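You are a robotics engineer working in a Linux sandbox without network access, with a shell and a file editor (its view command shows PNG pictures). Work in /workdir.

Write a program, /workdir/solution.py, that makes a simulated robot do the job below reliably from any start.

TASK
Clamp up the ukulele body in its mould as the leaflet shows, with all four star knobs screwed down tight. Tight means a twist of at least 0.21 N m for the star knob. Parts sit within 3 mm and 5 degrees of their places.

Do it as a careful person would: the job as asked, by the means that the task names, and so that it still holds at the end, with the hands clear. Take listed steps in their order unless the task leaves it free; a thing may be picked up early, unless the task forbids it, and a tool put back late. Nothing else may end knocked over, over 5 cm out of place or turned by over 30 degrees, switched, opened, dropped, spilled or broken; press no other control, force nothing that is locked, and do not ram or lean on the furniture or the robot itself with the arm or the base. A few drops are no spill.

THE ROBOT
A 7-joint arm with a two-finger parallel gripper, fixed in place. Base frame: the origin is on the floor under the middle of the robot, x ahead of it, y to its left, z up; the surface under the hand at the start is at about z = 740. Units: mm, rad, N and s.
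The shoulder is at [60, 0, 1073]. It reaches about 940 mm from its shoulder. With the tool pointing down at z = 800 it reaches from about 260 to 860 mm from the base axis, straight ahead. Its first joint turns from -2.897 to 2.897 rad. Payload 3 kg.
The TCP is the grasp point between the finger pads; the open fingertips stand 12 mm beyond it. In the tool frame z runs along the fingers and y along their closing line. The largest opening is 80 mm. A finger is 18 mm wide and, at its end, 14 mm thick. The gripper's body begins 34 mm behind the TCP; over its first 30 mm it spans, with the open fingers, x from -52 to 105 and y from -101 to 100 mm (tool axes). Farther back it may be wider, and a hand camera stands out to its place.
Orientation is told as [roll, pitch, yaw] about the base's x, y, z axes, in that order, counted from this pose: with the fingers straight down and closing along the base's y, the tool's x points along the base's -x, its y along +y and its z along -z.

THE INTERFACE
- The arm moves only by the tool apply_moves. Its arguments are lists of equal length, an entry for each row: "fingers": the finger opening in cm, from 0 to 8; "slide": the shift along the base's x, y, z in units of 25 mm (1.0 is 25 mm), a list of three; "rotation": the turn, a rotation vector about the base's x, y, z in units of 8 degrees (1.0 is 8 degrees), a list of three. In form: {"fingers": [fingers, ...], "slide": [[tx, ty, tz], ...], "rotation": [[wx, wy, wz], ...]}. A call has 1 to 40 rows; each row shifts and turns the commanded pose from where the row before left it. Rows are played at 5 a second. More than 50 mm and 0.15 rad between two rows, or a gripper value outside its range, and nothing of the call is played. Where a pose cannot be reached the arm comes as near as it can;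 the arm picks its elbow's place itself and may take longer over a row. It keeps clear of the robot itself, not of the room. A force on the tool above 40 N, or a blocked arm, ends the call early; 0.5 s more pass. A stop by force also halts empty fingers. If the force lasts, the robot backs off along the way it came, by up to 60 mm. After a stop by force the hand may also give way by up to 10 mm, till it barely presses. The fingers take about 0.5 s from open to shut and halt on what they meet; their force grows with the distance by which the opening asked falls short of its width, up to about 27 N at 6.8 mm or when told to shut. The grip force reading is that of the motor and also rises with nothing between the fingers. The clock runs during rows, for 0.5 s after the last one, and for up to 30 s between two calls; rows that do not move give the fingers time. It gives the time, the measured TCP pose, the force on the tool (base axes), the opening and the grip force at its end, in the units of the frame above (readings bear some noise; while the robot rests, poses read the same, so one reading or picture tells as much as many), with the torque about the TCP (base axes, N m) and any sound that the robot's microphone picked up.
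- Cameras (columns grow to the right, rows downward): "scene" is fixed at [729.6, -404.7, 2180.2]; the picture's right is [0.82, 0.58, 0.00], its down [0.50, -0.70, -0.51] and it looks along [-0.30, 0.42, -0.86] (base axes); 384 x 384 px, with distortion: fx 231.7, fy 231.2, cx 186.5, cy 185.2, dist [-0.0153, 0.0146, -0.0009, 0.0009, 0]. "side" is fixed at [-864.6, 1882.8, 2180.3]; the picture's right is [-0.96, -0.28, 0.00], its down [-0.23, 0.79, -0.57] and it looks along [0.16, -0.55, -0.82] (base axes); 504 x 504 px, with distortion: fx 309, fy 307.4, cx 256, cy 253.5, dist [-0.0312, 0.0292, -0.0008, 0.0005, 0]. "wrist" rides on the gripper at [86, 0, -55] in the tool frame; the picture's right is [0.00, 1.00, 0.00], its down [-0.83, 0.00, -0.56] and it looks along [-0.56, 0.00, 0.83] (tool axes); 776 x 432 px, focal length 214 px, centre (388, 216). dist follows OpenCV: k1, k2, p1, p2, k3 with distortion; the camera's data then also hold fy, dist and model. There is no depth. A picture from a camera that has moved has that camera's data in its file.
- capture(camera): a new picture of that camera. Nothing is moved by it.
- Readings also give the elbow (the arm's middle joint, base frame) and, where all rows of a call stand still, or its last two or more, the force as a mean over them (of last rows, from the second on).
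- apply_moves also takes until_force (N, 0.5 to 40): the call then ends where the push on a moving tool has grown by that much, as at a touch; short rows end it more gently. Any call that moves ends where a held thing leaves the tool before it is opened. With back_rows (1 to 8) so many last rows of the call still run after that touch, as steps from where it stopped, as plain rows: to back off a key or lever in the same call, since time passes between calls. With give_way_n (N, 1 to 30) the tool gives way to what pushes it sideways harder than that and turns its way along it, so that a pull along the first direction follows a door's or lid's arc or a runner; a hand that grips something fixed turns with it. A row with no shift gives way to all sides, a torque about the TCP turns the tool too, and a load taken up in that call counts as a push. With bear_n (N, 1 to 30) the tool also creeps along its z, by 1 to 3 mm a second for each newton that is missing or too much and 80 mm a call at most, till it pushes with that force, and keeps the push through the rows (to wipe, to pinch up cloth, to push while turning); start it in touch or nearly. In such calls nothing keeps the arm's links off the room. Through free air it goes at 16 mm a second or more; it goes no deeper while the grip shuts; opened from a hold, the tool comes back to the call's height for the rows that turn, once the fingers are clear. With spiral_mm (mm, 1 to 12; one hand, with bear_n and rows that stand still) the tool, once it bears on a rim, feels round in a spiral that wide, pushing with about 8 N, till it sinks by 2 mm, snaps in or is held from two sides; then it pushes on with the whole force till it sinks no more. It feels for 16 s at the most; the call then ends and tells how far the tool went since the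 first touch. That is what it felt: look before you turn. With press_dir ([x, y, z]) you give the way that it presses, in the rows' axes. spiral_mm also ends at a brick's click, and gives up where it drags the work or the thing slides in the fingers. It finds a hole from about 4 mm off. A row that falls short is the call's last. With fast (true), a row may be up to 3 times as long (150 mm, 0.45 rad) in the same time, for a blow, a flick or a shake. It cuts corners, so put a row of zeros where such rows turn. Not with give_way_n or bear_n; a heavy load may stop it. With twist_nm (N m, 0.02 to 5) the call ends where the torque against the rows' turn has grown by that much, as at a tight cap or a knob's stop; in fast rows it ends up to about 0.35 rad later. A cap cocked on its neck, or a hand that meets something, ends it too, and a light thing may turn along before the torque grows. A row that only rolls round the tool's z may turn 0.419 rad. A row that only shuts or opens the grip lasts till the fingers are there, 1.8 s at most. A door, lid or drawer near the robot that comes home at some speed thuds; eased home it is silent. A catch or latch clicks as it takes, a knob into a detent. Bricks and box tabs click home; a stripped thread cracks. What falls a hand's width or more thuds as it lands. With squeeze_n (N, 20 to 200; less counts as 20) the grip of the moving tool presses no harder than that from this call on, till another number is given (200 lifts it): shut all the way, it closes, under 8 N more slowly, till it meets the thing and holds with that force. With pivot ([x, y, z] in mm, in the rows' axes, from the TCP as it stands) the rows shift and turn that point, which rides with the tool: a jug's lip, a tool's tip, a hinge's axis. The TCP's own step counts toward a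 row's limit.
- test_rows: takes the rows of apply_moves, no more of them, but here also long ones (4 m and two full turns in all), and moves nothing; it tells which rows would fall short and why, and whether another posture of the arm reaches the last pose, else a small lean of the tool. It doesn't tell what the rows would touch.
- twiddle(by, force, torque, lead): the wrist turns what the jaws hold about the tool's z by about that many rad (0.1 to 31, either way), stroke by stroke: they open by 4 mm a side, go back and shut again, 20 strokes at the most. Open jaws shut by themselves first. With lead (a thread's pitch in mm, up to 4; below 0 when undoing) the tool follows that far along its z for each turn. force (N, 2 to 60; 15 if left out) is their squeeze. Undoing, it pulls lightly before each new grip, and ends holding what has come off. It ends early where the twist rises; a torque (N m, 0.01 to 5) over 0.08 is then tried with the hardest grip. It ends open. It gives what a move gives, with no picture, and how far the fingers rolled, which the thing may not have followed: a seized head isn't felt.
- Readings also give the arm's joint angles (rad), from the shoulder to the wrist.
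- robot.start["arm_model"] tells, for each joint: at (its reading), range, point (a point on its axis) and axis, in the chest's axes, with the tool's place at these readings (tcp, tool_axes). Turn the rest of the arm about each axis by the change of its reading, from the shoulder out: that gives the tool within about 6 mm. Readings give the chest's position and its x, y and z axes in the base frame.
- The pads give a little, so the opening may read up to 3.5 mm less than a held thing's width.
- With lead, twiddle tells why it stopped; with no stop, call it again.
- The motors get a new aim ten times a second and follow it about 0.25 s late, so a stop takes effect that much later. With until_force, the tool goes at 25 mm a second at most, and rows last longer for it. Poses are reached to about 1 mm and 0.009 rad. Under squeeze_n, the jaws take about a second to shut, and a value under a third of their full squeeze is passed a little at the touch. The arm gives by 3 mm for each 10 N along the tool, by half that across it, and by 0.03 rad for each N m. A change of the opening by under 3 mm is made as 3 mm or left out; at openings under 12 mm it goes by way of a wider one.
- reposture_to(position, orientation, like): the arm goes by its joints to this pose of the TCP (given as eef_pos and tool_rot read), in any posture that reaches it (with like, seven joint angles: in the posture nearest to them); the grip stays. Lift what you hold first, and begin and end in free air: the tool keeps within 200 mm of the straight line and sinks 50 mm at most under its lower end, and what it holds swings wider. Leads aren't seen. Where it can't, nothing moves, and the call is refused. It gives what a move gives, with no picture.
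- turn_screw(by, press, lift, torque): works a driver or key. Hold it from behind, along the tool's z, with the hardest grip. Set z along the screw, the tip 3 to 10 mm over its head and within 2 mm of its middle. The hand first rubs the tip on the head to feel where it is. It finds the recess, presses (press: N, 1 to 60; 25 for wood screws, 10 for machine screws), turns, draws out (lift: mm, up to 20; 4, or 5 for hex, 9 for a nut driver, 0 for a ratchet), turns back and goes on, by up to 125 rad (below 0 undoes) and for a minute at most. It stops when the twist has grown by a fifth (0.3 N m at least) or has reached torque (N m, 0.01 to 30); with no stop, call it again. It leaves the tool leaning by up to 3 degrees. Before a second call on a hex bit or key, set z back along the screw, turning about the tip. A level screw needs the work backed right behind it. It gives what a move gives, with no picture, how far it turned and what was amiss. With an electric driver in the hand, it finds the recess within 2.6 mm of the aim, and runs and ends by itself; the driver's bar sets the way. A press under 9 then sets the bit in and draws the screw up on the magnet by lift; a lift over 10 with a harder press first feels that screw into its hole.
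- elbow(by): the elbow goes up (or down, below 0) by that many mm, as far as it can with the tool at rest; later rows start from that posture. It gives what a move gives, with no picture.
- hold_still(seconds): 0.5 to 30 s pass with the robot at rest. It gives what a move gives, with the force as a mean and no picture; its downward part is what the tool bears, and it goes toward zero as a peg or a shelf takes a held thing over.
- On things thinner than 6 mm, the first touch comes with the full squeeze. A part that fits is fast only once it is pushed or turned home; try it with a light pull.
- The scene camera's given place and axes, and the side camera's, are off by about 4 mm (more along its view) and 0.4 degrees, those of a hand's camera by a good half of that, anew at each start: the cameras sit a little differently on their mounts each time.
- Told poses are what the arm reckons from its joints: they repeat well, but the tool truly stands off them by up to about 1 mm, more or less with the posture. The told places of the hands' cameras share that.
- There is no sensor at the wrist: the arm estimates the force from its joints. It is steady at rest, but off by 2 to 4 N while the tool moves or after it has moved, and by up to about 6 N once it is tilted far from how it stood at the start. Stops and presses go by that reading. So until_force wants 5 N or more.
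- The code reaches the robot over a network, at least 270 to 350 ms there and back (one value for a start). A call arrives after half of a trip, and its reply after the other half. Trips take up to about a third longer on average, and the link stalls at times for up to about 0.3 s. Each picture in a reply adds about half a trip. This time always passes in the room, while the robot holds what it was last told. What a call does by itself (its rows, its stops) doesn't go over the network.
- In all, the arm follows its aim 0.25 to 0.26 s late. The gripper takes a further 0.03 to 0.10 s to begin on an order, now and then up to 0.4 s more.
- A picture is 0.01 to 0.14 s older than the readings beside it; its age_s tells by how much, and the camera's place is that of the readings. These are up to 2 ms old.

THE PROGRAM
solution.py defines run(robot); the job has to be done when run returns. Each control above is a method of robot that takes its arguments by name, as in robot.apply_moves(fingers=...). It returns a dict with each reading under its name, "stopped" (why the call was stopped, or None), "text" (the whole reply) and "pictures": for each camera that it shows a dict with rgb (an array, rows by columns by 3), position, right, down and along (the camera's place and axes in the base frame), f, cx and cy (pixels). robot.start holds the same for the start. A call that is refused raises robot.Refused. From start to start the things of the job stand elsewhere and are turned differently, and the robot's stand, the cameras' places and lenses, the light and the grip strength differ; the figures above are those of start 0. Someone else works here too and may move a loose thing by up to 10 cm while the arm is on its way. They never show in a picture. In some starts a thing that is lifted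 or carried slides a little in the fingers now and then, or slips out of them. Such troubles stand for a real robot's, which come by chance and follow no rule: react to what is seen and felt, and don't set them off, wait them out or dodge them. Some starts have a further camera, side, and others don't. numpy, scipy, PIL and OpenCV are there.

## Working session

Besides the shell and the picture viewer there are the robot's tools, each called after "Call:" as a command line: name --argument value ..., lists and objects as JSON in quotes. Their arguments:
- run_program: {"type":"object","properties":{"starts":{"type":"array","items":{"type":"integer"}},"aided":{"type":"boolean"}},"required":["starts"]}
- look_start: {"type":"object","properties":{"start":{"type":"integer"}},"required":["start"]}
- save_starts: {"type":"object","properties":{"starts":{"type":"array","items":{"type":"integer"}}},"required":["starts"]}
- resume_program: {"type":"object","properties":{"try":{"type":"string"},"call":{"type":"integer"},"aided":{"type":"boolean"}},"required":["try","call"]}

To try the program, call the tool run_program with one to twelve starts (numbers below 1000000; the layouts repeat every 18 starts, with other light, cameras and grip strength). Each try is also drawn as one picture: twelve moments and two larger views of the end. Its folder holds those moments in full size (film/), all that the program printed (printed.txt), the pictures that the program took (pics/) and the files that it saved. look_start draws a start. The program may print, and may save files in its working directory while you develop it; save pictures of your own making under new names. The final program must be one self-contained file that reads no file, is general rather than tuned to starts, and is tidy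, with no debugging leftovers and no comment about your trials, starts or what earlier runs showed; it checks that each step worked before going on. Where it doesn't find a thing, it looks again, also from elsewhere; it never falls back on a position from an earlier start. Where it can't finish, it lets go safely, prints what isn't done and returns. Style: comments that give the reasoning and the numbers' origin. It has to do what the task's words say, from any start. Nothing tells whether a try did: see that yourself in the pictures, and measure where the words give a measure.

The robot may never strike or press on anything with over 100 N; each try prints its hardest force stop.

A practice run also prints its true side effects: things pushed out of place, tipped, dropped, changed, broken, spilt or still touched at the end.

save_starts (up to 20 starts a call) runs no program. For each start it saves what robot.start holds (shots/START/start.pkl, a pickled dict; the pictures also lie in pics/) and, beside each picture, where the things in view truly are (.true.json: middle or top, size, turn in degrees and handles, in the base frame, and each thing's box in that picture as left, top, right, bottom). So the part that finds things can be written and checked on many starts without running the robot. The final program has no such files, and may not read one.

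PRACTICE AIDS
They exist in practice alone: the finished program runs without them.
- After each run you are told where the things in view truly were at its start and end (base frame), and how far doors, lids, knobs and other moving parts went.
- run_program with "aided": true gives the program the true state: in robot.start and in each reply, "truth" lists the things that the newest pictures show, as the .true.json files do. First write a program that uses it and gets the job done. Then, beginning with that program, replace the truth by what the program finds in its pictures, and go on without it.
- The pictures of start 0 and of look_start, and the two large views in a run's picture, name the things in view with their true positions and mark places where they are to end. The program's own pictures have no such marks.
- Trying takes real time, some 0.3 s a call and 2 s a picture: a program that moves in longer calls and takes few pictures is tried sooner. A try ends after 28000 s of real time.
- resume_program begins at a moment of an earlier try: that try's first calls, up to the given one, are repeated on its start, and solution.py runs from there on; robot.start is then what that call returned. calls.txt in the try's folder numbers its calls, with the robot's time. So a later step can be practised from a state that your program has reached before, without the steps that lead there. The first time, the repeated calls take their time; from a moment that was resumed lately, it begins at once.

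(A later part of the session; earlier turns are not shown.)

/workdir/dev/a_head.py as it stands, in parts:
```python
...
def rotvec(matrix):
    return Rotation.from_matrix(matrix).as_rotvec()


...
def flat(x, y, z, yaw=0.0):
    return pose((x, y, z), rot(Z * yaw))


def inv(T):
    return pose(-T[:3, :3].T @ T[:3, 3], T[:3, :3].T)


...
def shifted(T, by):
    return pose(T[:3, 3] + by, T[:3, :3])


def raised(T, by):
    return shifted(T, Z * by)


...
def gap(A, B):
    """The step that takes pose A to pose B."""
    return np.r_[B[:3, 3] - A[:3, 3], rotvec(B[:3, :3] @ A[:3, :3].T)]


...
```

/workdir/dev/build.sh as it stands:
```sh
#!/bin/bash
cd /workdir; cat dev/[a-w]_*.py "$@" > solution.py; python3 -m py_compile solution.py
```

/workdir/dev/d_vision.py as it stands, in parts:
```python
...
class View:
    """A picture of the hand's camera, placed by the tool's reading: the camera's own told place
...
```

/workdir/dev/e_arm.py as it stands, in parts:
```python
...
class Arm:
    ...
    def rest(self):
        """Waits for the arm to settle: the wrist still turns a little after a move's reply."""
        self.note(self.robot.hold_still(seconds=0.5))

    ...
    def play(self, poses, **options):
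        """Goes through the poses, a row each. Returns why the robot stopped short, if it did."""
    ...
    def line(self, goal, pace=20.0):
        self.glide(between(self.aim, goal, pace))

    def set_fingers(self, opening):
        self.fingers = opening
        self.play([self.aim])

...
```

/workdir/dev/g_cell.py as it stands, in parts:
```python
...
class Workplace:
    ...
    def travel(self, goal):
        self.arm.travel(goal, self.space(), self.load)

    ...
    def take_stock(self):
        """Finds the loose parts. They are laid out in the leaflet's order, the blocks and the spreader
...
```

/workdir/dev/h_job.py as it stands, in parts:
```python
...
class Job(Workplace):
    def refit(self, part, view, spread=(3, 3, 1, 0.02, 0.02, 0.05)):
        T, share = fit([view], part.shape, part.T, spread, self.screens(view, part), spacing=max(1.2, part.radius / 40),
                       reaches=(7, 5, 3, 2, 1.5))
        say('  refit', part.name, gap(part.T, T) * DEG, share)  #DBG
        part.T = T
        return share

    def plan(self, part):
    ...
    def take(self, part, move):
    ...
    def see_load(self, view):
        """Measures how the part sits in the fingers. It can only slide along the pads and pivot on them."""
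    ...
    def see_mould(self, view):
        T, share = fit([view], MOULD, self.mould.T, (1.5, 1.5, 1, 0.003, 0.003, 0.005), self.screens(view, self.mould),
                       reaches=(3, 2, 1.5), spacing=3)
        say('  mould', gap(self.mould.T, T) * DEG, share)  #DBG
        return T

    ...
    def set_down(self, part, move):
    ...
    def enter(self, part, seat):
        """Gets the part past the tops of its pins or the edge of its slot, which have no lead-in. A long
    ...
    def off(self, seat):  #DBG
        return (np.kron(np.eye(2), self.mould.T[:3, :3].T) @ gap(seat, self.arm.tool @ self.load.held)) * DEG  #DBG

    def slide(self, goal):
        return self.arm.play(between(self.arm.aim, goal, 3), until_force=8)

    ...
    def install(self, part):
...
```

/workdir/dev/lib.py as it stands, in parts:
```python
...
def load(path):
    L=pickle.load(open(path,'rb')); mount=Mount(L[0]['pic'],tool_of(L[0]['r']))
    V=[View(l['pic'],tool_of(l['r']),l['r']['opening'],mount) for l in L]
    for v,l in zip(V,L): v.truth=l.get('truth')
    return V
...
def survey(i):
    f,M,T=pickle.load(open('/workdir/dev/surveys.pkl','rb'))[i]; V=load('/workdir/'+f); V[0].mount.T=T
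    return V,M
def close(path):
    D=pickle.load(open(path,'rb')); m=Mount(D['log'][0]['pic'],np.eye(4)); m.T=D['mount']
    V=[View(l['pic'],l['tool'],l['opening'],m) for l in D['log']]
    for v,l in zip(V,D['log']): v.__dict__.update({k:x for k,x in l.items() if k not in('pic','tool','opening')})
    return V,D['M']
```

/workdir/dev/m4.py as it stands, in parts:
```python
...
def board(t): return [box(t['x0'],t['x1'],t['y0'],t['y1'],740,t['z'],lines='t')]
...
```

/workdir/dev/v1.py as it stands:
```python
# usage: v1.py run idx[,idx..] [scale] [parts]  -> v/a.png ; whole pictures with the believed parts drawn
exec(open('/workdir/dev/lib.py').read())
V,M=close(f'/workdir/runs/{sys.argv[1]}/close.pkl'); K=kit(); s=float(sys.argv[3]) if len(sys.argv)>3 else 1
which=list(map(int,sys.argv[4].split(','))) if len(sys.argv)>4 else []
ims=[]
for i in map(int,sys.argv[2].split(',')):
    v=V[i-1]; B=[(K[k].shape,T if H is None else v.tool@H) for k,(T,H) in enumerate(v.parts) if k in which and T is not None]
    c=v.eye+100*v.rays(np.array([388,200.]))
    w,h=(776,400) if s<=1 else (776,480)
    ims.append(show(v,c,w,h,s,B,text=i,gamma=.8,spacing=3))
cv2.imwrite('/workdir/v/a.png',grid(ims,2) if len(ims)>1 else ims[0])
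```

```bash
cd /workdir; grep -n -i "knob on\|rolled\|twiddle\|== star" runs/018_start15/log.txt | cut -c1-1100 | head -12; tail -30 runs/018_start15/calls.txt | cut -c1-300
```

```text
227:[104 c451 435s]   knob on stopped in row 4: the force on the tool changed by as much as was asked; the commanded pose now lies on the row's line, as far along as the tool got [-2.1  0.  -1.4] [ 1.25 -0.45 12.14  0.85 -0.87 -0.83] 12.1
228:[104 c452 485s] t: 898.2 | eef_pos: [427.9, 464.8, 862.8] | tool_rot: [0.005, -0.01, -1.468] | force: [-1.5, 1.6, 0.2] | mean force: [-1.73, 1.59, 0.29] | torque: [-0.11, -0.12, 0.0] | opening: 40.8 | gripper_force: 0.0 | joint angles: [1.506, 0.527, -0.616, 2.04, 0.443, 0.712, 2.077] | elbow: [121.9, 212.9, 1312.1] | chest position: [-0.1, 0.3, 1073.0] | chest axes: [[1.0, 0.0, 0.0], [0.0, 1.0, 0.0], [0.0, 0.0, 1.0]] | fingers rolled: 19.024 | strokes: 7 [  0.36  -0.4    9.75   2.07   2.62 168.75] None
229:[104 c453 535s] t: 958.9 | eef_pos: [428.1, 463.8, 860.5] | tool_rot: [-0.012, 0.002, -1.479] | force: [0.0, 1.3, -1.2] | mean force: [-0.94, 1.32, -1.11] | torque: [-0.21, 0.16, 0.24] | opening: 40.8 | gripper_force: 0.0 | joint angles: [1.477, 0.524, -0.59, 2.039, 0.454, 0.716, 2.073] | elbow: [126.0, 211.9, 1311.9] | chest position: [-0.1, 0.3, 1073.0] | chest axes: [[1.0, 0.0, 0.0], [0.0, 1.0, 0.0], [0.0, 0.0, 1.0]] | fingers rolled: 15.708 | strokes: 6 [ -0.26  -1.06   7.44   2.71   0.96 168.15] None
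230:[104 c454 585s] t: 1013.2 | eef_pos: [428.4, 464.5, 858.4] | tool_rot: [0.002, 0.017, -0.163] | force: [-1.0, 1.3, -0.4] | mean force: [-1.09, 1.27, -0.32] | torque: [-0.06, -0.06, -0.03] | opening: 40.5 | gripper_force: 0.1 | joint angles: [1.072, 0.449, -0.176, 2.053, 0.152, 0.658, 0.955] | elbow: [173.0, 178.0, 1322.0] | chest position: [-0.1, 0.3, 1073.0] | chest axes: [[1.0, 0.0, 0.0], [0.0, 1.0, 0.0], [0.0, 0.0, 1.0]] | fingers rolled: 8.133 | strokes: 6 | stopped: the twist at the wrist rose to the torque asked for [   0.93   -0.21    5.34   -0.37   -0.87 -116.46] the twist at the wrist rose to the torque asked for
232:[105 c458 588s] == star knob [ 0.25  0.02 -0.94 -0.19  0.69  4.41]
239:[108 c472 604s]   knob on None [-2.9  2.6  1. ] [-0.39 -0.39  9.07 -0.58  0.12 -0.39] 12.1
240:[108 c473 688s] t: 1108.0 | eef_pos: [282.8, 319.2, 860.6] | tool_rot: [-0.025, -0.014, -0.622] | force: [-2.5, 1.6, 0.5] | mean force: [-2.57, 1.57, 0.47] | torque: [-0.1, -0.28, 0.09] | opening: 41.1 | gripper_force: 0.1 | joint angles: [0.527, -0.014, 0.438, 2.747, -0.017, 0.431, 1.602] | elbow: [103.0, 66.1, 1390.1] | chest position: [-0.1, 0.3, 1073.0] | chest axes: [[1.0, 0.0, 0.0], [0.0, 1.0, 0.0], [0.0, 0.0, 1.0]] | fingers rolled: 18.151 | strokes: 7 [   0.72   -0.66    9.16   -2.4    -1.48 -140.94] None
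241:[108 c474 754s] t: 1168.6 | eef_pos: [282.7, 319.0, 860.4] | tool_rot: [-0.028, -0.004, -0.625] | force: [-2.5, 1.8, 0.0] | mean force: [-2.5, 1.68, 0.17] | torque: [-0.1, -0.19, 0.08] | opening: 41.1 | gripper_force: 0.2 | joint angles: [0.482, -0.012, 0.483, 2.745, 0.007, 0.433, 1.581] | elbow: [104.0, 65.9, 1390.0] | chest position: [-0.1, 0.3, 1073.0] | chest axes: [[1.0, 0.0, 0.0], [0.0, 1.0, 0.0], [0.0, 0.0, 1.0]] | fingers rolled: 15.708 | strokes: 6 [   0.47   -0.66    8.96   -2.5    -0.71 -141.1 ] None
242:[108 c475 814s] t: 1228.6 | eef_pos: [283.4, 319.2, 858.4] | tool_rot: [-0.037, 0.005, -0.626] | force: [0.2, 2.3, 1.0] | mean force: [-0.13, 2.35, 1.02] | torque: [-0.3, 0.07, 0.15] | opening: 41.1 | gripper_force: 0.0 | joint angles: [0.483, 0.0, 0.476, 2.738, 0.012, 0.44, 1.574] | elbow: [106.8, 67.9, 1389.1] | chest position: [-0.1, 0.3, 1073.0] | chest axes: [[1.0, 0.0, 0.0], [0.0, 1.0, 0.0], [0.0, 0.0, 1.0]] | fingers rolled: 15.708 | strokes: 6 [   1.03   -0.95    6.96   -3.04    0.08 -141.14] None
243:[108 c476 870s] t: 1289.5 | eef_pos: [282.8, 319.5, 856.7] | tool_rot: [-0.033, 0.001, -0.632] | force: [-1.1, 1.1, -1.3] | mean force: [-0.97, 1.19, -0.98] | torque: [-0.08, -0.11, 0.21] | opening: 41.1 | gripper_force: 0.0 | joint angles: [0.487, 0.005, 0.473, 2.74, 0.002, 0.431, 1.59] | elbow: [109.0, 67.9, 1389.0] | chest position: [-0.1, 0.3, 1073.0] | chest axes: [[1.0, 0.0, 0.0], [0.0, 1.0, 0.0], [0.0, 0.0, 1.0]] | fingers rolled: 15.708 | strokes: 6 [   0.85   -0.34    5.26   -2.8    -0.26 -141.49] None
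245:[109 c480 872s] == star knob [ 1.83 -2.64 -2.84 -6.77 -1.26 -0.52]
252:[112 c495 888s]   knob on None [-2.8  3.1  0.8] [ 0.1  -0.84  8.53  0.03 -0.62 -1.77] 12.1
511 1565.5 s apply_moves
512 1566.9 s hold_still
513 1567.2 s capture
514 1569.3 s apply_moves
515 1571.0 s apply_moves
516 1572.3 s apply_moves
517 1574.3 s apply_moves
518 1581.5 s apply_moves
519 1582.9 s hold_still
520 1583.2 s capture
521 1585.2 s apply_moves
522 1586.8 s apply_moves
523 1588.1 s apply_moves
524 1590.2 s apply_moves
525 1599.6 s apply_moves
526 1600.7 s apply_moves
527 1602.0 s hold_still
528 1602.5 s capture
529 1604.4 s apply_moves
530 1606.2 s apply_moves
531 1607.6 s hold_still
532 1608.0 s capture
533 1671.4 s twiddle
534 1732.5 s twiddle
535 1793.8 s twiddle
536 1855.2 s twiddle
537 1856.5 s apply_moves
538 1858.3 s apply_moves
539 1859.7 s hold_still
540 1860.2 s capture
```

View /workdir/runs/018_start15/film.png

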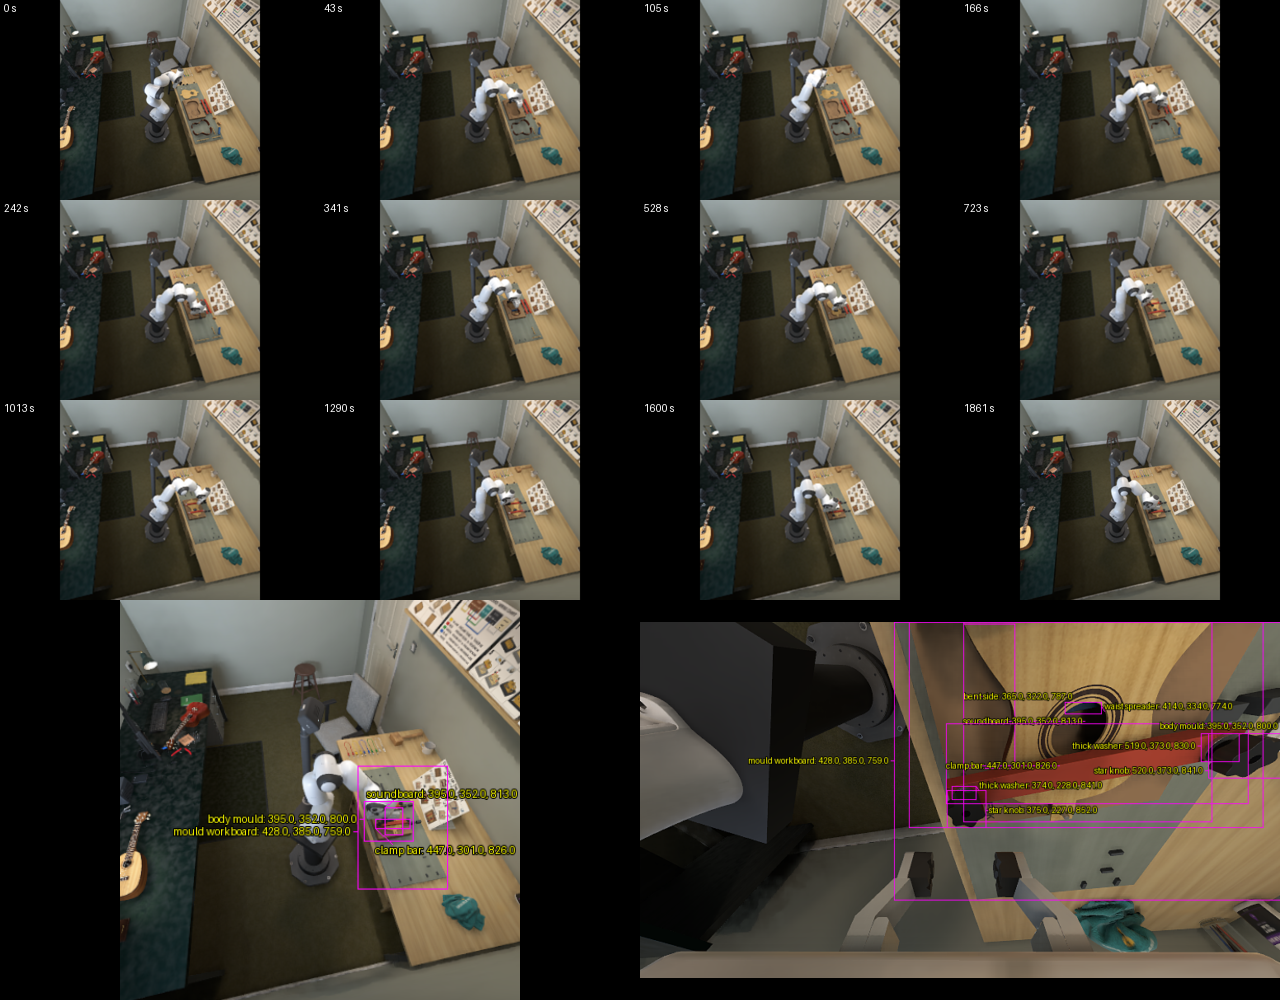

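```bash
cd /workdir; sed -n '218,275p' runs/018_start15/log.txt | sed -e 's/| joint angles.*chest axes: [^|]*|/|/' -e 's/| mean force[^|]*|/|/' | cut -c1-330; cat runs/018_start15/printed.txt | head; ls v | head -80; sed -n '440,456p' runs/018_start15/calls.txt
```

```text
[100 c432 419s]   seated None [-2.   1.5  0.1] [-0.33  0.59  2.33 -0.04  0.63  0.08] (np.float64(2.171097247638386), np.float64(2.4910997412026745))
[101 c436 421s]   refit washer [ 0.04  0.14 -0.84  0.76  1.    0.12] 0.77
[101 c436 421s] == washer [ 0.12  0.07 -0.84  1.25  0.17  0.12]
[101 c436 422s] plan star knob stops 0 cost 1.5 grip [0. 0. 8.] [-0. -1. -0.] tilt [0. 0.]
[102 c440 424s]   refit star knob [ 0.28 -0.4   1.04  0.16  0.06  0.14] 0.92
[102 c443 425s]   gripped None 25.8 [-2.5  1.9  0.8] [-0.44 -0.54  0.46  0.01 -0.03  0.38]
[103 c447 430s]   held [0.16 0.37 1.07] [ 0.17 -0.55  1.34] 0.76 25.8
[103 c447 430s]   mould [ 1.79 -1.13  0.28 -0.07 -0.13 -0.06] 0.94
[104 c451 435s]   held [-0.3   0.15  0.37] [ 0.39 -1.03  0.85] 0.76 25.8
[104 c451 435s]   knob on stopped in row 4: the force on the tool changed by as much as was asked; the commanded pose now lies on the row's line, as far along as the tool got [-2.1  0.  -1.4] [ 1.25 -0.45 12.14  0.85 -0.87 -0.83] 12.1
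[104 c452 485s] t: 898.2 | eef_pos: [427.9, 464.8, 862.8] | tool_rot: [0.005, -0.01, -1.468] | force: [-1.5, 1.6, 0.2] | torque: [-0.11, -0.12, 0.0] | opening: 40.8 | gripper_force: 0.0 | fingers rolled: 19.024 | strokes: 7 [  0.36  -0.4    9.75   2.07   2.62 168.75] None
[104 c453 535s] t: 958.9 | eef_pos: [428.1, 463.8, 860.5] | tool_rot: [-0.012, 0.002, -1.479] | force: [0.0, 1.3, -1.2] | torque: [-0.21, 0.16, 0.24] | opening: 40.8 | gripper_force: 0.0 | fingers rolled: 15.708 | strokes: 6 [ -0.26  -1.06   7.44   2.71   0.96 168.15] None
[104 c454 585s] t: 1013.2 | eef_pos: [428.4, 464.5, 858.4] | tool_rot: [0.002, 0.017, -0.163] | force: [-1.0, 1.3, -0.4] | torque: [-0.06, -0.06, -0.03] | opening: 40.5 | gripper_force: 0.1 | fingers rolled: 8.133 | strokes: 6 | stopped: the twist at the wrist rose to the torque asked for [   0.93   -0.21    5.34   -0.37   -0.87
[105 c458 588s]   refit star knob [ 0.17  0.19 -0.94 -0.63  0.36  4.41] 0.85
[105 c458 588s] == star knob [ 0.25  0.02 -0.94 -0.19  0.69  4.41]
[105 c458 588s] plan star knob stops 0 cost 1.28 grip [0. 0. 8.] [0. 1. 0.] tilt [0. 0.]
[106 c461 591s]   refit star knob [ 0.44 -0.25  1.15  0.29  0.24 -0.32] 0.92
[106 c464 592s]   gripped None 25.8 [-3.   3.  -0.7] [-0.39 -0.07 -0.75 -0.12 -0.26  0.01]
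[107 c468 597s]   held [-0.38  0.27  0.06] [-0.1  -0.88 -0.07] 0.84 25.8
[107 c468 597s]   mould [-0.97 -2.3   0.02 -0.17  0.05 -0.03] 0.93
[108 c472 604s]   held [ 0.4   0.05 -0.25] [0.18 0.39 0.43] 0.81 25.8
[108 c472 604s]   knob on None [-2.9  2.6  1. ] [-0.39 -0.39  9.07 -0.58  0.12 -0.39] 12.1
[108 c473 688s] t: 1108.0 | eef_pos: [282.8, 319.2, 860.6] | tool_rot: [-0.025, -0.014, -0.622] | force: [-2.5, 1.6, 0.5] | torque: [-0.1, -0.28, 0.09] | opening: 41.1 | gripper_force: 0.1 | fingers rolled: 18.151 | strokes: 7 [   0.72   -0.66    9.16   -2.4    -1.48 -140.94] None
[108 c474 754s] t: 1168.6 | eef_pos: [282.7, 319.0, 860.4] | tool_rot: [-0.028, -0.004, -0.625] | force: [-2.5, 1.8, 0.0] | torque: [-0.1, -0.19, 0.08] | opening: 41.1 | gripper_force: 0.2 | fingers rolled: 15.708 | strokes: 6 [   0.47   -0.66    8.96   -2.5    -0.71 -141.1 ] None
[108 c475 814s] t: 1228.6 | eef_pos: [283.4, 319.2, 858.4] | tool_rot: [-0.037, 0.005, -0.626] | force: [0.2, 2.3, 1.0] | torque: [-0.3, 0.07, 0.15] | opening: 41.1 | gripper_force: 0.0 | fingers rolled: 15.708 | strokes: 6 [   1.03   -0.95    6.96   -3.04    0.08 -141.14] None
[108 c476 870s] t: 1289.5 | eef_pos: [282.8, 319.5, 856.7] | tool_rot: [-0.033, 0.001, -0.632] | force: [-1.1, 1.1, -1.3] | torque: [-0.08, -0.11, 0.21] | opening: 41.1 | gripper_force: 0.0 | fingers rolled: 15.708 | strokes: 6 [   0.85   -0.34    5.26   -2.8    -0.26 -141.49] None
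[109 c480 872s]   refit star knob [ 3.16 -0.58 -2.84 -3.9  -5.67 -0.5 ] 0.36
[109 c480 872s] == star knob [ 1.83 -2.64 -2.84 -6.77 -1.26 -0.52]
[109 c480 872s] plan star knob stops 0 cost 1.46 grip [0. 0. 8.] [0. 1. 0.] tilt [0. 0.]
[110 c484 875s]   refit star knob [ 0.67 -0.41  1.    0.25 -0.05  0.51] 0.91
[110 c487 877s]   gripped None 25.8 [-1.5  0.9  0.9] [-0.3  -0.39  0.4  -0.25  0.04  0.15]
[111 c491 883s]   held [-0.24  0.29  0.72] [ 0.21 -0.82 -1.01] 0.76 25.8
[111 c491 883s]   mould [-0.86 -1.75  0.22 -0.13  0.05  0.08] 0.64
[112 c495 888s]   held [ 0.17  0.07 -0.11] [ 0.49 -0.33  1.61] 0.73 25.8
[112 c495 888s]   knob on None [-2.8  3.1  0.8] [ 0.1  -0.84  8.53  0.03 -0.62 -1.77] 12.1
[112 c496 940s] t: 1390.7 | eef_pos: [520.0, 372.4, 857.6] | tool_rot: [0.009, -0.016, -1.688] | force: [-1.6, 3.2, 0.1] | torque: [-0.23, 0.02, 0.14] | opening: 41.1 | gripper_force: 0.1 | fingers rolled: 19.199 | strokes: 7 [ -0.17  -1.07   5.54   2.29   2.05 157.61] None
[112 c497 995s] t: 1450.8 | eef_pos: [520.4, 372.2, 854.7] | tool_rot: [-0.01, -0.007, -1.705] | force: [-1.3, 1.8, -1.2] | torque: [-0.13, -0.05, 0.05] | opening: 41.1 | gripper_force: 0.0 | fingers rolled: 15.708 | strokes: 6 [ -0.07  -1.32   2.63   2.97   0.48 156.65] None
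[112 c498 1057s] t: 1511.9 | eef_pos: [520.3, 372.4, 852.8] | tool_rot: [-0.016, 0.004, -1.717] | force: [-1.3, 2.5, 0.2] | torque: [-0.4, -0.02, 0.19] | opening: 41.1 | gripper_force: 0.0 | fingers rolled: 15.708 | strokes: 6 [  0.04  -1.     0.73   2.75  -0.51 155.97] None
[112 c499 1079s] t: 1535.4 | eef_pos: [520.0, 372.3, 852.3] | tool_rot: [0.005, 0.023, 0.395] | force: [-1.6, 1.7, 0.2] | torque: [-0.28, -0.21, 0.1] | opening: 40.5 | gripper_force: 0.0 | fingers rolled: 1.937 | strokes: 3 | stopped: the twist at the wrist rose to the torque asked for [  0.01  -0.41   0.23  -0.56  -0.12 -83.02]
[113 c503 1081s]   refit star knob [ -0.25   0.14  -2.08   3.26   2.13 -10.61] 0.68
[113 c503 1081s] == star knob [ -0.07   0.28  -2.08   3.84  -0.79 -10.6 ]
[113 c503 1084s] plan star knob stops 1 cost 9.15 grip [0.  8.  9.5] [-1. -0. -0.] tilt [31.55 36.87]
[114 c506 1086s]   refit star knob [ 0.68  0.02  0.72  1.58  2.17 -0.48] 0.74
[114 c509 1088s]   gripped None 29.2 [1.6 0.  0.2] [-0.71 -0.05 -0.13  0.05  0.09 -0.01]
[115 c513 1093s]   held [-0.49  0.24 -0.65] [ 0.03  4.68 -0.39] 0.88 29.2
[115 c515 1095s]   set down stopped in row 3: the force on the tool changed by as much as was asked; the commanded pose now lies on the row's line, as far along as the tool got [-3.2  0.7  0.7] [ 0.16  0.11  1.39 -0.01 -0.05 -0.13]
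[115 c517 1097s] plan star knob stops 0 cost 3.47 grip [ 0.   0.  12.5] [-1. -0. -0.] tilt [53.13  0.  ]
[116 c520 1099s]   refit star knob [ 0.15  0.06  0.33  0.11  0.03 -0.25] 0.95
[116 c523 1100s]   gripped None 29.6 [1.5 3.4 0.8] [ 0.52  0.1  -0.22 -0.13 -0.07  0.04]
[117 c528 1106s]   held [ 1.12  0.31 -0.95] [ 0.69 -1.6   0.9 ] 0.86 29.6
[117 c528 1107s]   mould [-0.01 -0.38 -0.18 -0.04 -0.   -0.01] 0.75
[118 c532 1114s]   held [ 0.12  0.08 -0.03] [-0.07  0.19 -0.57] 0.89 29.6
[118 c532 1114s]   knob on stopped in row 4: the force on the tool changed by as much as was asked; the commanded pose now lies on the row's line, as far along as the tool got [0.2 1.2 1.3] [-0.71 -0.52  9.42 -0.44 -0.02  0.6 ] 12.1
[118 c533 1185s] t: 1671.4 | eef_pos: [374.6, 226.8, 865.3] | tool_rot: [-0.002, -0.039, -0.963] | force: [0.5, 1.7, -1.4] | torque: [0.04, 0.08, 0.13] | opening: 45.9 | gripper_force: 0.0 | fingers rolled: 19.024 | strokes: 7 [  0.43  -0.26  10.45   1.6    5.35 169.44] None
[118 c534 1246s] t: 1732.5 | eef_pos: [374.1, 227.4, 866.3] | tool_rot: [0.007, -0.038, -0.97] | force: [0.1, 1.3, -1.1] | torque: [-0.16, 0.08, 0.17] | opening: 46.6 | gripper_force: 0.1 | fingers rolled: 15.708 | strokes: 6 [  0.61   0.51  11.45   0.84   5.32 169.05] None
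[118 c535 1312s] t: 1793.8 | eef_pos: [373.0, 227.3, 870.1] | tool_rot: [0.002, -0.04, -0.974] | force: [-1.5, 0.2, -1.0] | torque: [0.06, -0.09, 0.15] | opening: 46.6 | gripper_force: 0.0 | fingers rolled: 15.708 | strokes: 6 [ -0.3    1.2   15.25   1.29   5.44 168.81] None
[118 c536 1376s] t: 1855.2 | eef_pos: [373.3, 226.7, 870.8] | tool_rot: [0.003, -0.039, -0.979] | force: [-1.3, 1.2, -1.8] | torque: [-0.07, -0.14, 0.1] | opening: 45.2 | gripper_force: 0.1 | fingers rolled: 15.708 | strokes: 6 [ -0.5    0.58  15.95   1.21   5.35 168.53] None
[119 c540 1378s]   refit star knob [ 1.88 -3.12 -3.91  0.09 -0.77  1.93] 0.38
a.png
b.png
o1.txt
o2.txt
stock0.pkl
stock1.pkl
stock10.pkl
stock11.pkl
stock12.pkl
stock13.pkl
stock14.pkl
stock15.pkl
stock16.pkl
stock17.pkl
stock2.pkl
stock3.pkl
stock4.pkl
stock5.pkl
stock6.pkl
stock7.pkl
stock8.pkl
stock9.pkl
w0.png
w1.png
w2.png
440 815.0 s capture
441 816.9 s apply_moves
442 818.6 s apply_moves
443 819.9 s apply_moves
444 822.0 s apply_moves
445 826.5 s apply_moves
446 827.9 s hold_still
447 828.2 s capture
448 830.2 s apply_moves
449 832.1 s apply_moves
450 833.5 s hold_still
451 833.9 s capture
452 898.2 s twiddle
453 958.9 s twiddle
454 1013.2 s twiddle
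455 1014.4 s apply_moves
456 1016.3 s apply_moves
```

```bash
cd /workdir; cat > dev/x4.py <<'EOF'


import pickle, time, traceback, base64, zlib
LOG=[]; STATES=[]; OUT=open('log.txt','w'); DEG=np.array([1,1,1,57.3,57.3,57.3]); CALLS=[0]; T0=time.time()
np.set_printoptions(precision=2,suppress=True,linewidth=200)
STATE=None
def say(*a):
    print(f'[{len(LOG)} c{CALLS[0]} {time.time()-T0:.0f}s]',*[round(float(x),2) if isinstance(x,(float,np.floating)) else x for x in a],file=OUT,flush=True)
class Counted:
    def __init__(s,r): s._r=r; s.start=r.start; s.Refused=r.Refused
    def __getattr__(s,n):
        f=getattr(s._r,n)
        def g(**k): CALLS[0]+=1; return f(**k)
        return g
def logged(w):
    arm=w.arm
    def look():
        arm.rest(); r=arm.robot.capture(camera='wrist'); v=View(r['pictures']['wrist'],arm.tool,arm.opening,arm.mount)
        LOG.append(dict(pic=r['pictures']['wrist'],tool=arm.tool,opening=arm.opening,truth=r.get('truth'),q=arm.joints,parts=[(p.T,p.held if p is w.load else None) for p in w.parts],done=[p.done for p in w.parts],call=CALLS[0],leaflet=w.leaflet.T)); return v
    arm.look=look
def restored(robot):
    S=pickle.loads(zlib.decompress(base64.b64decode(STATE))); r=Counted(robot); CALLS[0]=S['call']
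    r.start=dict(S['start'],**{k:v for k,v in robot.start.items() if k!='pictures'}); r.start['chest position']=S['start']['chest position']; r.start['chest axes']=S['start']['chest axes']
    w=Job(r); w.arm.mount.T=S['mount']; w.mould.T=w.board.T=S['M']; w.leaflet.T=S['leaflet']; w.arm.fingers=w.arm.opening
    for p,(T,H),d in zip(w.parts,S['parts'],S['done']):
        p.T,p.done,p.held=T,d,H
        if H is not None: w.load=p; w.arm.fingers=0
    return w
def main(w):
    if STATE is None: w.survey(); w.take_stock()
    for p in w.parts:
        if not p.done: w.install(p)
def run(robot):
    cv2.setNumThreads(1)
    w=Job(Counted(robot)) if STATE is None else restored(robot); logged(w)
    try: main(w)
    except Exception: say(traceback.format_exc()); print(traceback.format_exc()[-300:])
    finally:
        pickle.dump(dict(log=LOG,M=w.mould.T,mount=w.arm.mount.T),open('close.pkl','wb'))
EOF
cat > dev/mkstate.py <<'EOF'
# usage: mkstate.py run picture# ndone [call] -> dev/xs.py
exec(open('/workdir/dev/lib.py').read())
import base64,zlib
run=sys.argv[1]; D=pickle.load(open(f'/workdir/runs/{run}/close.pkl','rb')); l=D['log'][int(sys.argv[2])-1]; n=int(sys.argv[3])
st=pickle.load(open(f"/workdir/shots/{int(run.split('start')[1].split('_')[0])%18}/start.pkl",'rb'))
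st={k:v for k,v in st.items() if k in('arm_model','chest position','chest axes','pictures')}
p=dict(st['pictures']['wrist']); p['rgb']=np.full((8,8,3),100,np.uint8); st['pictures']={'wrist':p}
S=dict(start=st,mount=D['mount'],M=D['M'],leaflet=l['leaflet'],parts=l['parts'],done=[k<n for k in range(19)],call=l.get('call') or int(sys.argv[4]))
open('/workdir/dev/xs.py','w').write(f"\nSTATE={base64.b64encode(zlib.compress(pickle.dumps(S))).decode()!r}\n"); print('call',S['call'])
EOF
python3 dev/mkstate.py 018_start15 101 15 436
cat > dev/x6.py <<'EOF'

def tq(arm): return (arm.tool[:3,:3].T@np.array(arm.reply['torque'])).round(2), arm.force, arm.opening, round(float(arm.joints[6]),2), round(arm.reply['t'],1)
def rolled(T,a,dz=0): return shifted(T,Z*dz)@flat(0,0,0,a)
def knob_on(w,part):
    arm=w.arm
    for _ in range(4):
        move,last=w.plan(part)
        if not w.take(part,move): continue
        if last: break
        w.set_down(part,move)
    nominal=inv(w.mould.T)@move.end
    w.travel(raised(move.end,part.over)@inv(part.held)); view=arm.look(); w.see_load(view); M=w.see_mould(view); seat=M@nominal
    w.enter(part,seat)
    stop=w.slide(raised(seat,2)@inv(part.held)); w.see_load(arm.look()); say('down',stop and stop[:18],arm.force,w.off(seat))
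    return seat
def main(w):
    arm=w.arm; part=w.parts[15]
    say(arm.chain.range[6])
    seat=knob_on(w,part)
    # first stroke: as far as the wrist goes
    n=int((2.0-arm.joints[6])/0.419)
    stop=arm.play([rolled(arm.aim,0.418*k,-0.1*k) for k in range(1,n+1)]); say('first',n,stop,*tq(arm))
    w.see_load(arm.look()); say(w.off(seat))
    part.T,w.load=arm.tool@part.held,None
    end=arm.aim; total=0
    for s in range(13):
        arm.set_fingers(40)
        z=part.T[2,3]+8-end[2,3]
        begin=rolled(end,-4*np.pi/3,z)
        arm.play([rolled(end,-k*4*np.pi/33,z*k/11) for k in range(1,12)]+[begin]); say('  back',*tq(arm),gap(begin,arm.tool)*DEG)
        part.T=raised(part.T,-0.8*(s>0))
        w.refit(part,arm.look(),(1,1,2,0.02,0.02,0.2)); say('knob',s,gap(seat,part.T)*DEG)
        if part.T[2,3]-seat[2,3]<0.2: break
        arm.set_fingers(0); say('  shut',*tq(arm))
        stop=arm.play([rolled(begin,k*4*np.pi/33,-k/11) for k in range(1,12)],twist_nm=0.15); say('  turned',stop,*tq(arm),gap(rolled(begin,4*np.pi/3,-1),arm.tool)*DEG)
        end=rolled(begin,4*np.pi/3,-1)
        if stop: end=arm.tool
        part.T=part.T@flat(0,0,0,-rotvec(begin[:3,:3].T@end[:3,:3])[2])
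    arm.line(raised(arm.aim,45)); w.refit(part,arm.look(),(1,1,2,0.02,0.02,0.2)); say('knob',gap(seat,part.T)*DEG)
EOF
dev/build.sh dev/x4.py dev/xs.py dev/x6.py
```

```text
call 436
```

Call:
resume_program --try "018_start15" --call 436

```text
start 15: the program ran to its end; ended at 963 s after 86 calls; force stops 0; side effects: none; picture: runs/019_start15/film.png
truly, at the start (base frame, mm): bent side middle [636.0, 109.0, 778.0], turned -135.0 degrees; bent side middle [555.0, 190.0, 778.0], turned -135.0 degrees; neck block middle [770.0, 347.0, 765.0], turned -113.0 degrees; tail block middle [690.0, 378.0, 778.0], turned 98.0 degrees; waist spreader middle [804.0, 251.0, 765.0], turned -166.0 degrees; medium brace middle [801.0, 153.0, 766.0], turned -45.0 degrees; short brace middle [742.0, 212.0, 766.0], turned 45.0 degrees; long brace middle [674.0, 26.0, 766.0], turned -45.0 degrees; soundboard middle [228.0, 564.0, 768.0], turned 45.0 degrees; clamp bar middle [506.0, 463.0, 787.0], turned 45.0 degrees; clamp bar middle [542.0, 500.0, 787.0], turned 45.0 degrees; thick washer middle [83.0, 581.0, 764.0], turned -45.0 degrees; thick washer middle [133.0, 631.0, 764.0], turned -45.0 degrees; thick washer middle [182.0, 680.0, 764.0], turned -45.0 degrees; thick washer middle [232.0, 730.0, 764.0], turned -45.0 degrees; star knob middle [-2.0, 561.0, 762.0], turned -64.0 degrees
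truly, at the end (base frame, mm): bent side middle [425.0, 382.0, 787.0], turned -45.0 degrees; bent side middle [365.0, 322.0, 787.0], turned -45.0 degrees; neck block middle [466.0, 281.0, 787.0], turned -45.0 degrees; tail block middle [321.0, 426.0, 787.0], turned 134.0 degrees; waist spreader middle [414.0, 334.0, 774.0], turned 135.0 degrees; medium brace middle [452.0, 295.0, 806.0], turned -45.0 degrees; long brace middle [356.0, 391.0, 806.0], turned -45.0 degrees; soundboard middle [395.0, 352.0, 813.0], turned -45.0 degrees; clamp bar middle [356.0, 392.0, 825.0], turned -45.0 degrees; clamp bar middle [447.0, 301.0, 823.0], turned -45.0 degrees; thick washer middle [428.0, 464.0, 831.0], turned -136.0 degrees; thick washer middle [283.0, 319.0, 838.0], turned -15.0 degrees; thick washer middle [519.0, 372.0, 832.0], turned -136.0 degrees; thick washer middle [374.0, 227.0, 832.0], turned -15.0 degrees; star knob middle [428.0, 464.0, 842.0], turned 151.0 degrees; mould workboard middle [428.0, 385.0, 759.0], turned -45.0 degrees

  File "solution.py", line 942, in line
    self.glide(between(self.aim, goal, pace))
    ~~~~~~~~~~^^^^^^^^^^^^^^^^^^^^^^^^^^^^^^^
  File "solution.py", line 939, in glide
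    raise Trouble(stopped or "the arm didn't get where it was sent")
<run_path>.Trouble: the arm didn't get where it was sent
```

```bash
cd /workdir; cut -c1-260 runs/019_start15/log.txt | grep -v refit | head -70
```

```text
[0 c436 277s] [-3.65  2.08]
[0 c436 277s] plan star knob stops 0 cost 1.5 grip [0. 0. 8.] [-0. -1. -0.] tilt [0. 0.]
[1 c443 280s]   gripped None 25.8 [-2.4  1.4  0.1] [-0.14  0.03  0.07  0.17  0.09 -0.05]
[2 c447 285s]   held [-0.48  0.32  0.38] [-0.18 -0.29  0.64] 0.75 25.8
[2 c447 285s]   mould [-1.08 -1.93  0.24 -0.12  0.06 -0.06] 0.93
[3 c451 289s]   held [ 0.2   0.07 -0.12] [0.49 0.02 0.49] 0.75 25.8
[3 c451 289s]   enter 0 None [-0.3  2.2 -1.4] heights -3.81 -3.28 [-0.3  -0.11  8.55 -0.63 -0.69 -0.45]
[4 c454 295s]   held [ 0.11  0.02 -0.04] [-0.06 -0.43 -0.24] 0.75 25.8
[4 c454 295s] down stopped in row 3:  [-2.5  2.   0.2] [-0.16 -0.17  5.7   0.04 -0.74 -0.21]
[4 c455 300s] first 6 None [ 0.33 -0.06 -0.01] [-4.5  2.2  0.7] 25.8 1.37 840.3
[5 c457 304s]   held [ 0.41 -0.06 -0.42] [ 0.16  1.42 -0.46] 0.79 25.8
[5 c457 304s] [   0.47    0.38    5.72   -0.6     1.1  -142.65]
[5 c459 307s]   back [ 0.31  0.06 -0.08] [ 0.3 -2.1  0.1] 39.8 -2.43 847.4 [-0.6   0.2  -0.69 -0.18 -0.25  0.31]
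[6 c461 308s] knob 0 [   0.73   -0.02    5.65    0.11   -0.34 -141.92]
[6 c462 309s]   shut [ 0.28  0.07 -0.08] [ 0.4 -0.5  0.4] 25.8 -2.43 850.7
[6 c463 317s]   turned None [-0.01 -0.3  -0.15] [-3.5  3.9 -0.3] 25.8 1.39 855.0 [-0.3   0.3  -0.19  0.29  0.18 -0.23]
[6 c465 319s]   back [-0.04  0.06 -0.1 ] [-0.8  1.2 -4.2] 40.1 -2.42 859.5 [ 0.4   0.1  -0.52 -0.54 -0.27  0.36]
[7 c467 319s] knob 1 [  0.8   -0.02   4.99  -0.05  -0.51 -22.88]
[7 c468 321s]   shut [-0.14  0.11 -0.12] [-1.7  2.7 -4.3] 25.8 -2.42 862.8
[7 c469 327s]   turned None [ 0.   -0.32  0.01] [-3.8  4.   0.1] 25.8 1.39 866.7 [-0.1   0.3   0.08  0.25  0.21  0.06]
[7 c471 329s]   back [-0.42  0.12 -0.14] [-1.6  2.2 -2.1] 40.1 -2.42 871.0 [ 0.2   0.4  -0.77 -0.2  -0.5   0.42]
[8 c473 330s] knob 2 [ 1.1  -0.19  4.43 -0.25  0.13 96.92]
[8 c474 331s]   shut [-0.43  0.13 -0.17] [-1.4  1.8 -1.5] 25.8 -2.41 874.2
[8 c475 336s]   turned None [ 0.27 -0.11  0.06] [-3.7  3.7  1.1] 25.8 1.39 877.3 [-0.2   0.3  -0.37  0.34  0.14 -0.23]
[8 c477 338s]   back [-0.19  0.14 -0.06] [-2.   2.2  0.2] 39.8 -2.42 882.2 [ 0.1   0.2  -1.   -0.18 -0.25  0.31]
[9 c479 339s] knob 3 [   1.06   -0.23    3.85    0.48   -0.71 -142.7 ]
[9 c480 340s]   shut [-0.17  0.13 -0.05] [-2.   2.3  0.2] 25.8 -2.42 885.5
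[9 c481 347s]   turned stopped in row 10: the torque grew by the amount asked; the commanded pose is now the measured one [ 0.15 -0.1  -0.13] [-2.8  3.6  1. ] 25.8 0.86 889.1 [-0.1   0.3  -0.7   0.13  0.3  32.77]
[9 c483 348s]   back [-0.05 -0.22 -0.07] [-0.9  1.5  0. ] 40.1 -2.94 893.6 [-0.3  -0.2  -0.42  0.02 -0.32  0.19]
[10 c485 349s] knob 4 [ 1.04  0.42  3.34  0.37 -0.41 10.24]
[10 c486 351s]   shut [-0.12 -0.18 -0.07] [-0.8  1.3  0.6] 25.8 -2.94 897.0
[10 c487 358s]   turned None [ 0.09 -0.07  0.05] [-1.4  1.4  1.3] 25.8 0.87 900.8 [ 0.4   0.   -0.02  0.03  0.29 -0.17]
[10 c489 360s]   back [-0.18 -0.09 -0.13] [-1.3  2.6 -0.3] 40.1 -2.94 905.3 [ 0.3   0.3  -0.92 -0.15 -0.06  0.02]
[11 c491 360s] knob 5 [  1.22   0.5    2.67  -0.28  -0.61 129.92]
[11 c492 362s]   shut [-0.2  -0.11 -0.15] [-1.1  2.2 -0.2] 25.8 -2.93 908.6
[11 c493 369s]   turned None [ 0.06 -0.18 -0.11] [-3.8  2.3 -0.8] 25.8 0.86 912.2 [-0.3   0.2  -0.72  0.13  0.16 -0.17]
[11 c495 371s]   back [-0.13 -0.06 -0.22] [-2.4  1.4 -1.8] 39.8 -2.94 916.7 [ 0.1   0.   -1.04 -0.17 -0.19 -0.15]
[12 c497 372s] knob 6 [   1.04    0.64    1.76    0.54   -0.19 -110.09]
[12 c498 373s]   shut [-0.09 -0.16 -0.24] [-1.9  2.2 -1.2] 25.8 -2.94 920.0
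[12 c499 379s]   turned None [ 0.13  0.12 -0.17] [0.  1.1 1.3] 25.8 0.86 923.1 [ 0.3   0.   -0.44  0.14  0.22 -0.34]
[12 c501 381s]   back [-0.36 -0.09 -0.17] [-3.6  2.1 -0.6] 40.1 -2.93 927.7 [ 0.2   0.1  -1.03  0.04 -0.2   0.14]
[13 c503 382s] knob 7 [ 1.19  0.51  1.41  0.51 -0.48  9.68]
[13 c504 383s]   shut [-0.36 -0.09 -0.18] [-3.2  2.  -0.6] 25.8 -2.93 931.0
[13 c505 390s]   turned None [ 0.1  -0.2  -0.07] [-1.9  1.4  1. ] 25.8 0.85 934.0 [ 0.1  -0.1  -0.93  0.14  0.27 -0.46]
[13 c507 392s]   back [-0.38  0.07 -0.16] [-2.7  1.6  1.3] 40.1 -2.95 938.6 [ 0.1  -0.6  -1.08  0.11  0.11  0.14]
[14 c509 393s] knob 8 [  1.45   0.83   0.81  -0.01  -0.55 129.59]
[14 c510 394s]   shut [-0.38  0.06 -0.15] [-2.8  1.5  1.4] 25.8 -2.94 941.9
[14 c511 401s]   turned None [ 0.25 -0.11 -0.18] [-0.8  1.5  0. ] 25.8 0.86 945.0 [ 0.7  -0.1  -0.38  0.02  0.17 -0.17]
[14 c513 404s]   back [-0.18 -0.06 -0.13] [-1.6  1.6 -2.1] 39.8 -2.93 949.4 [ 0.   -0.4  -1.48  0.09 -0.02  0.02]
[15 c515 405s] knob 9 [   1.56    0.56    0.27    0.62   -0.   -110.1 ]
[15 c516 407s]   shut [-0.21  0.02 -0.16] [-1.6  1.3 -1.4] 25.8 -2.93 952.6
[15 c517 410s]   turned stopped in row 3: the torque grew by the amount asked; the commanded pose is now the measured one [-0.46  0.16 -0.1 ] [-1.7  2.4  0.7] 25.8 -2.54 954.0 [   0.     -0.4    -0.58    0.46    0.02 -145.31]
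[15 c519 416s]   back [-0.14 -0.21 -0.19] [-3.1  1.5  0.1] 40.1 -3.64 958.7 [  -0.1     0.1    -0.65    0.64    0.   -145.64]
[16 c521 417s] knob 10 [   0.06    1.22    0.05   -0.42    0.82 -135.28]
[16 c522 417s] Traceback (most recent call last):
  File "solution.py", line 1563, in run
    try: main(w)
         ~~~~^^^
  File "solution.py", line 1607, in main
    ~~~~~~~~^^^^^^^^^^^^^^^^^^^^
  File "solution.py", line 942, in line
    self.glide(between(self.aim, goal, pace))
    ~~~~~~~~~~^^^^^^^^^^^^^^^^^^^^^^^^^^^^^^^
  File "solution.py", line 939, in glide
    raise Trouble(stopped or "the arm didn't get where it was sent")
<run_path>.Trouble: the arm didn't get where it was sent
```

```bash
cd /workdir; grep -n "soundboard" runs/018_start15/log.txt | cut -c1-200; grep -h " held " runs/018_start15/log.txt | awk '{print $(NF-1), $NF}' | tr '\n' ';'; python3 dev/v1.py 018_start15 102,106,110,11 1; grep -n refit runs/019_start15/log.txt | cut -c1-120
```

```text
111:[55 c220 220s] plan soundboard stops 0 cost 1.68 grip [ 36.54 -36.03   7.  ] [-0.98 -0.21 -0.  ] tilt [0. 0.]
112:[56 c223 223s]   refit soundboard [-0.3  -0.24  0.69 -0.1  -0.12 -0.11] 0.97
114:[56 c228 227s] plan soundboard stops 0 cost 1.67 grip [ 36.54 -36.03   7.  ] [-0.98 -0.21 -0.  ] tilt [0.16 0.  ]
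115:[57 c231 228s]   refit soundboard [ 1.06 -0.48  0.01  0.01  0.1   0.3 ] 0.97
117:[57 c236 232s] plan soundboard stops 0 cost 1.67 grip [ 36.54 -36.03   7.  ] [-0.98 -0.21 -0.  ] tilt [0.09 0.  ]
118:[58 c239 233s]   refit soundboard [ 1.2  -0.23 -0.38  0.05 -0.06  0.71] 0.97
120:[58 c244 238s] plan soundboard stops 0 cost 1.68 grip [ 36.54 -36.03   7.  ] [-0.98 -0.21 -0.  ] tilt [0.09 0.  ]
121:[59 c247 240s]   refit soundboard [ 2.46 -1.47  0.24 -0.09  0.05  1.64] 0.97
123:[59 c252 244s] plan soundboard stops 0 cost 1.68 grip [ 36.54 -36.03   7.  ] [-0.98 -0.21 -0.  ] tilt [0.13 0.  ]
124:[60 c255 245s]   refit soundboard [ 1.5  -0.67  0.21  0.04 -0.02  1.3 ] 0.97
135:[65 c278 274s]   refit soundboard [ 0.32 -0.2  -0.8  -0.11 -0.09 -0.14] 0.97
136:[65 c278 274s] == soundboard [ 0.08 -0.37 -0.8  -0.14  0.02 -0.14]
0.85 2.0;0.89 2.0;0.87 2.0;0.9 2.0;0.81 2.0;0.86 2.0;0.91 43.2;0.9 43.2;0.93 43.2;0.93 35.4;0.92 35.4;0.9 35.4;0.96 18.4;0.93 18.4;0.91 18.4;0.96 6.1;0.96 6.1;0.96 6.1;0.9 6.1;0.85 6.1;0.93 6.1;0.86 6.1;0.87 6.1;0.9 6.1;0.93 6.1;0.62 35.0;0.92 35.0;0.95 35.0;0.95 35.0;0.97 23.5;0.97 23.5;0.96 23.5;0.88 23.5;0.87 23.5;0.95 23.5;0.83 20.7;0.9 20.7;0.88 20.7;0.86 20.7;0.89 20.7;0.88 20.7;0.87 20.7;0.88 20.7;0.89 20.7;0.87 20.7;0.86 20.7;0.88 20.7;0.91 20.7;0.87 20.7;0.86 20.7;0.86 20.7;0.86 20.7;0.87 20.7;0.76 25.8;0.76 25.8;0.84 25.8;0.81 25.8;0.76 25.8;0.73 25.8;0.88 29.2;0.86 29.6;0.89 29.6;3:[1 c440 279s]   refit star knob [ 0.27 -0.57  1.03  0.2   0.08  0.17] 0.92
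15:[6 c461 308s]   refit star knob [ 0.66 -0.62 -0.07 -0.18 -1.12  0.74] 0.85
20:[7 c467 319s]   refit star knob [ 0.07 -0.    0.14 -0.14 -0.25 -0.97] 0.86
25:[8 c473 330s]   refit star knob [ 0.29 -0.17  0.24 -0.04  0.18 -0.21] 0.87
30:[9 c479 339s]   refit star knob [-0.04 -0.04  0.22  0.01 -0.28  0.4 ] 0.84
35:[10 c485 349s]   refit star knob [-0.02  0.65  0.29  0.54  0.15  0.16] 0.85
40:[11 c491 360s]   refit star knob [ 0.18  0.08  0.13  0.1  -0.19 -0.33] 0.86
45:[12 c497 372s]   refit star knob [-0.18  0.14 -0.11 -0.16  0.16  0.01] 0.87
50:[13 c503 382s]   refit star knob [ 0.15 -0.13  0.45  0.2  -0.02 -0.24] 0.84
55:[14 c509 393s]   refit star knob [ 0.26  0.32  0.2   0.01  0.08 -0.09] 0.84
60:[15 c515 405s]   refit star knob [ 0.11 -0.27  0.27 -0.03 -0.03  0.33] 0.87
65:[16 c521 417s]   refit star knob [-1.49  0.66  0.58  0.2   0.94  0.13] 0.74
72:    arm.line(raised(arm.aim,45)); w.refit(part,arm.look(),(1,1,2,0.02,0.02,0.2)); say('knob',gap(seat,part.T)*DEG)
```

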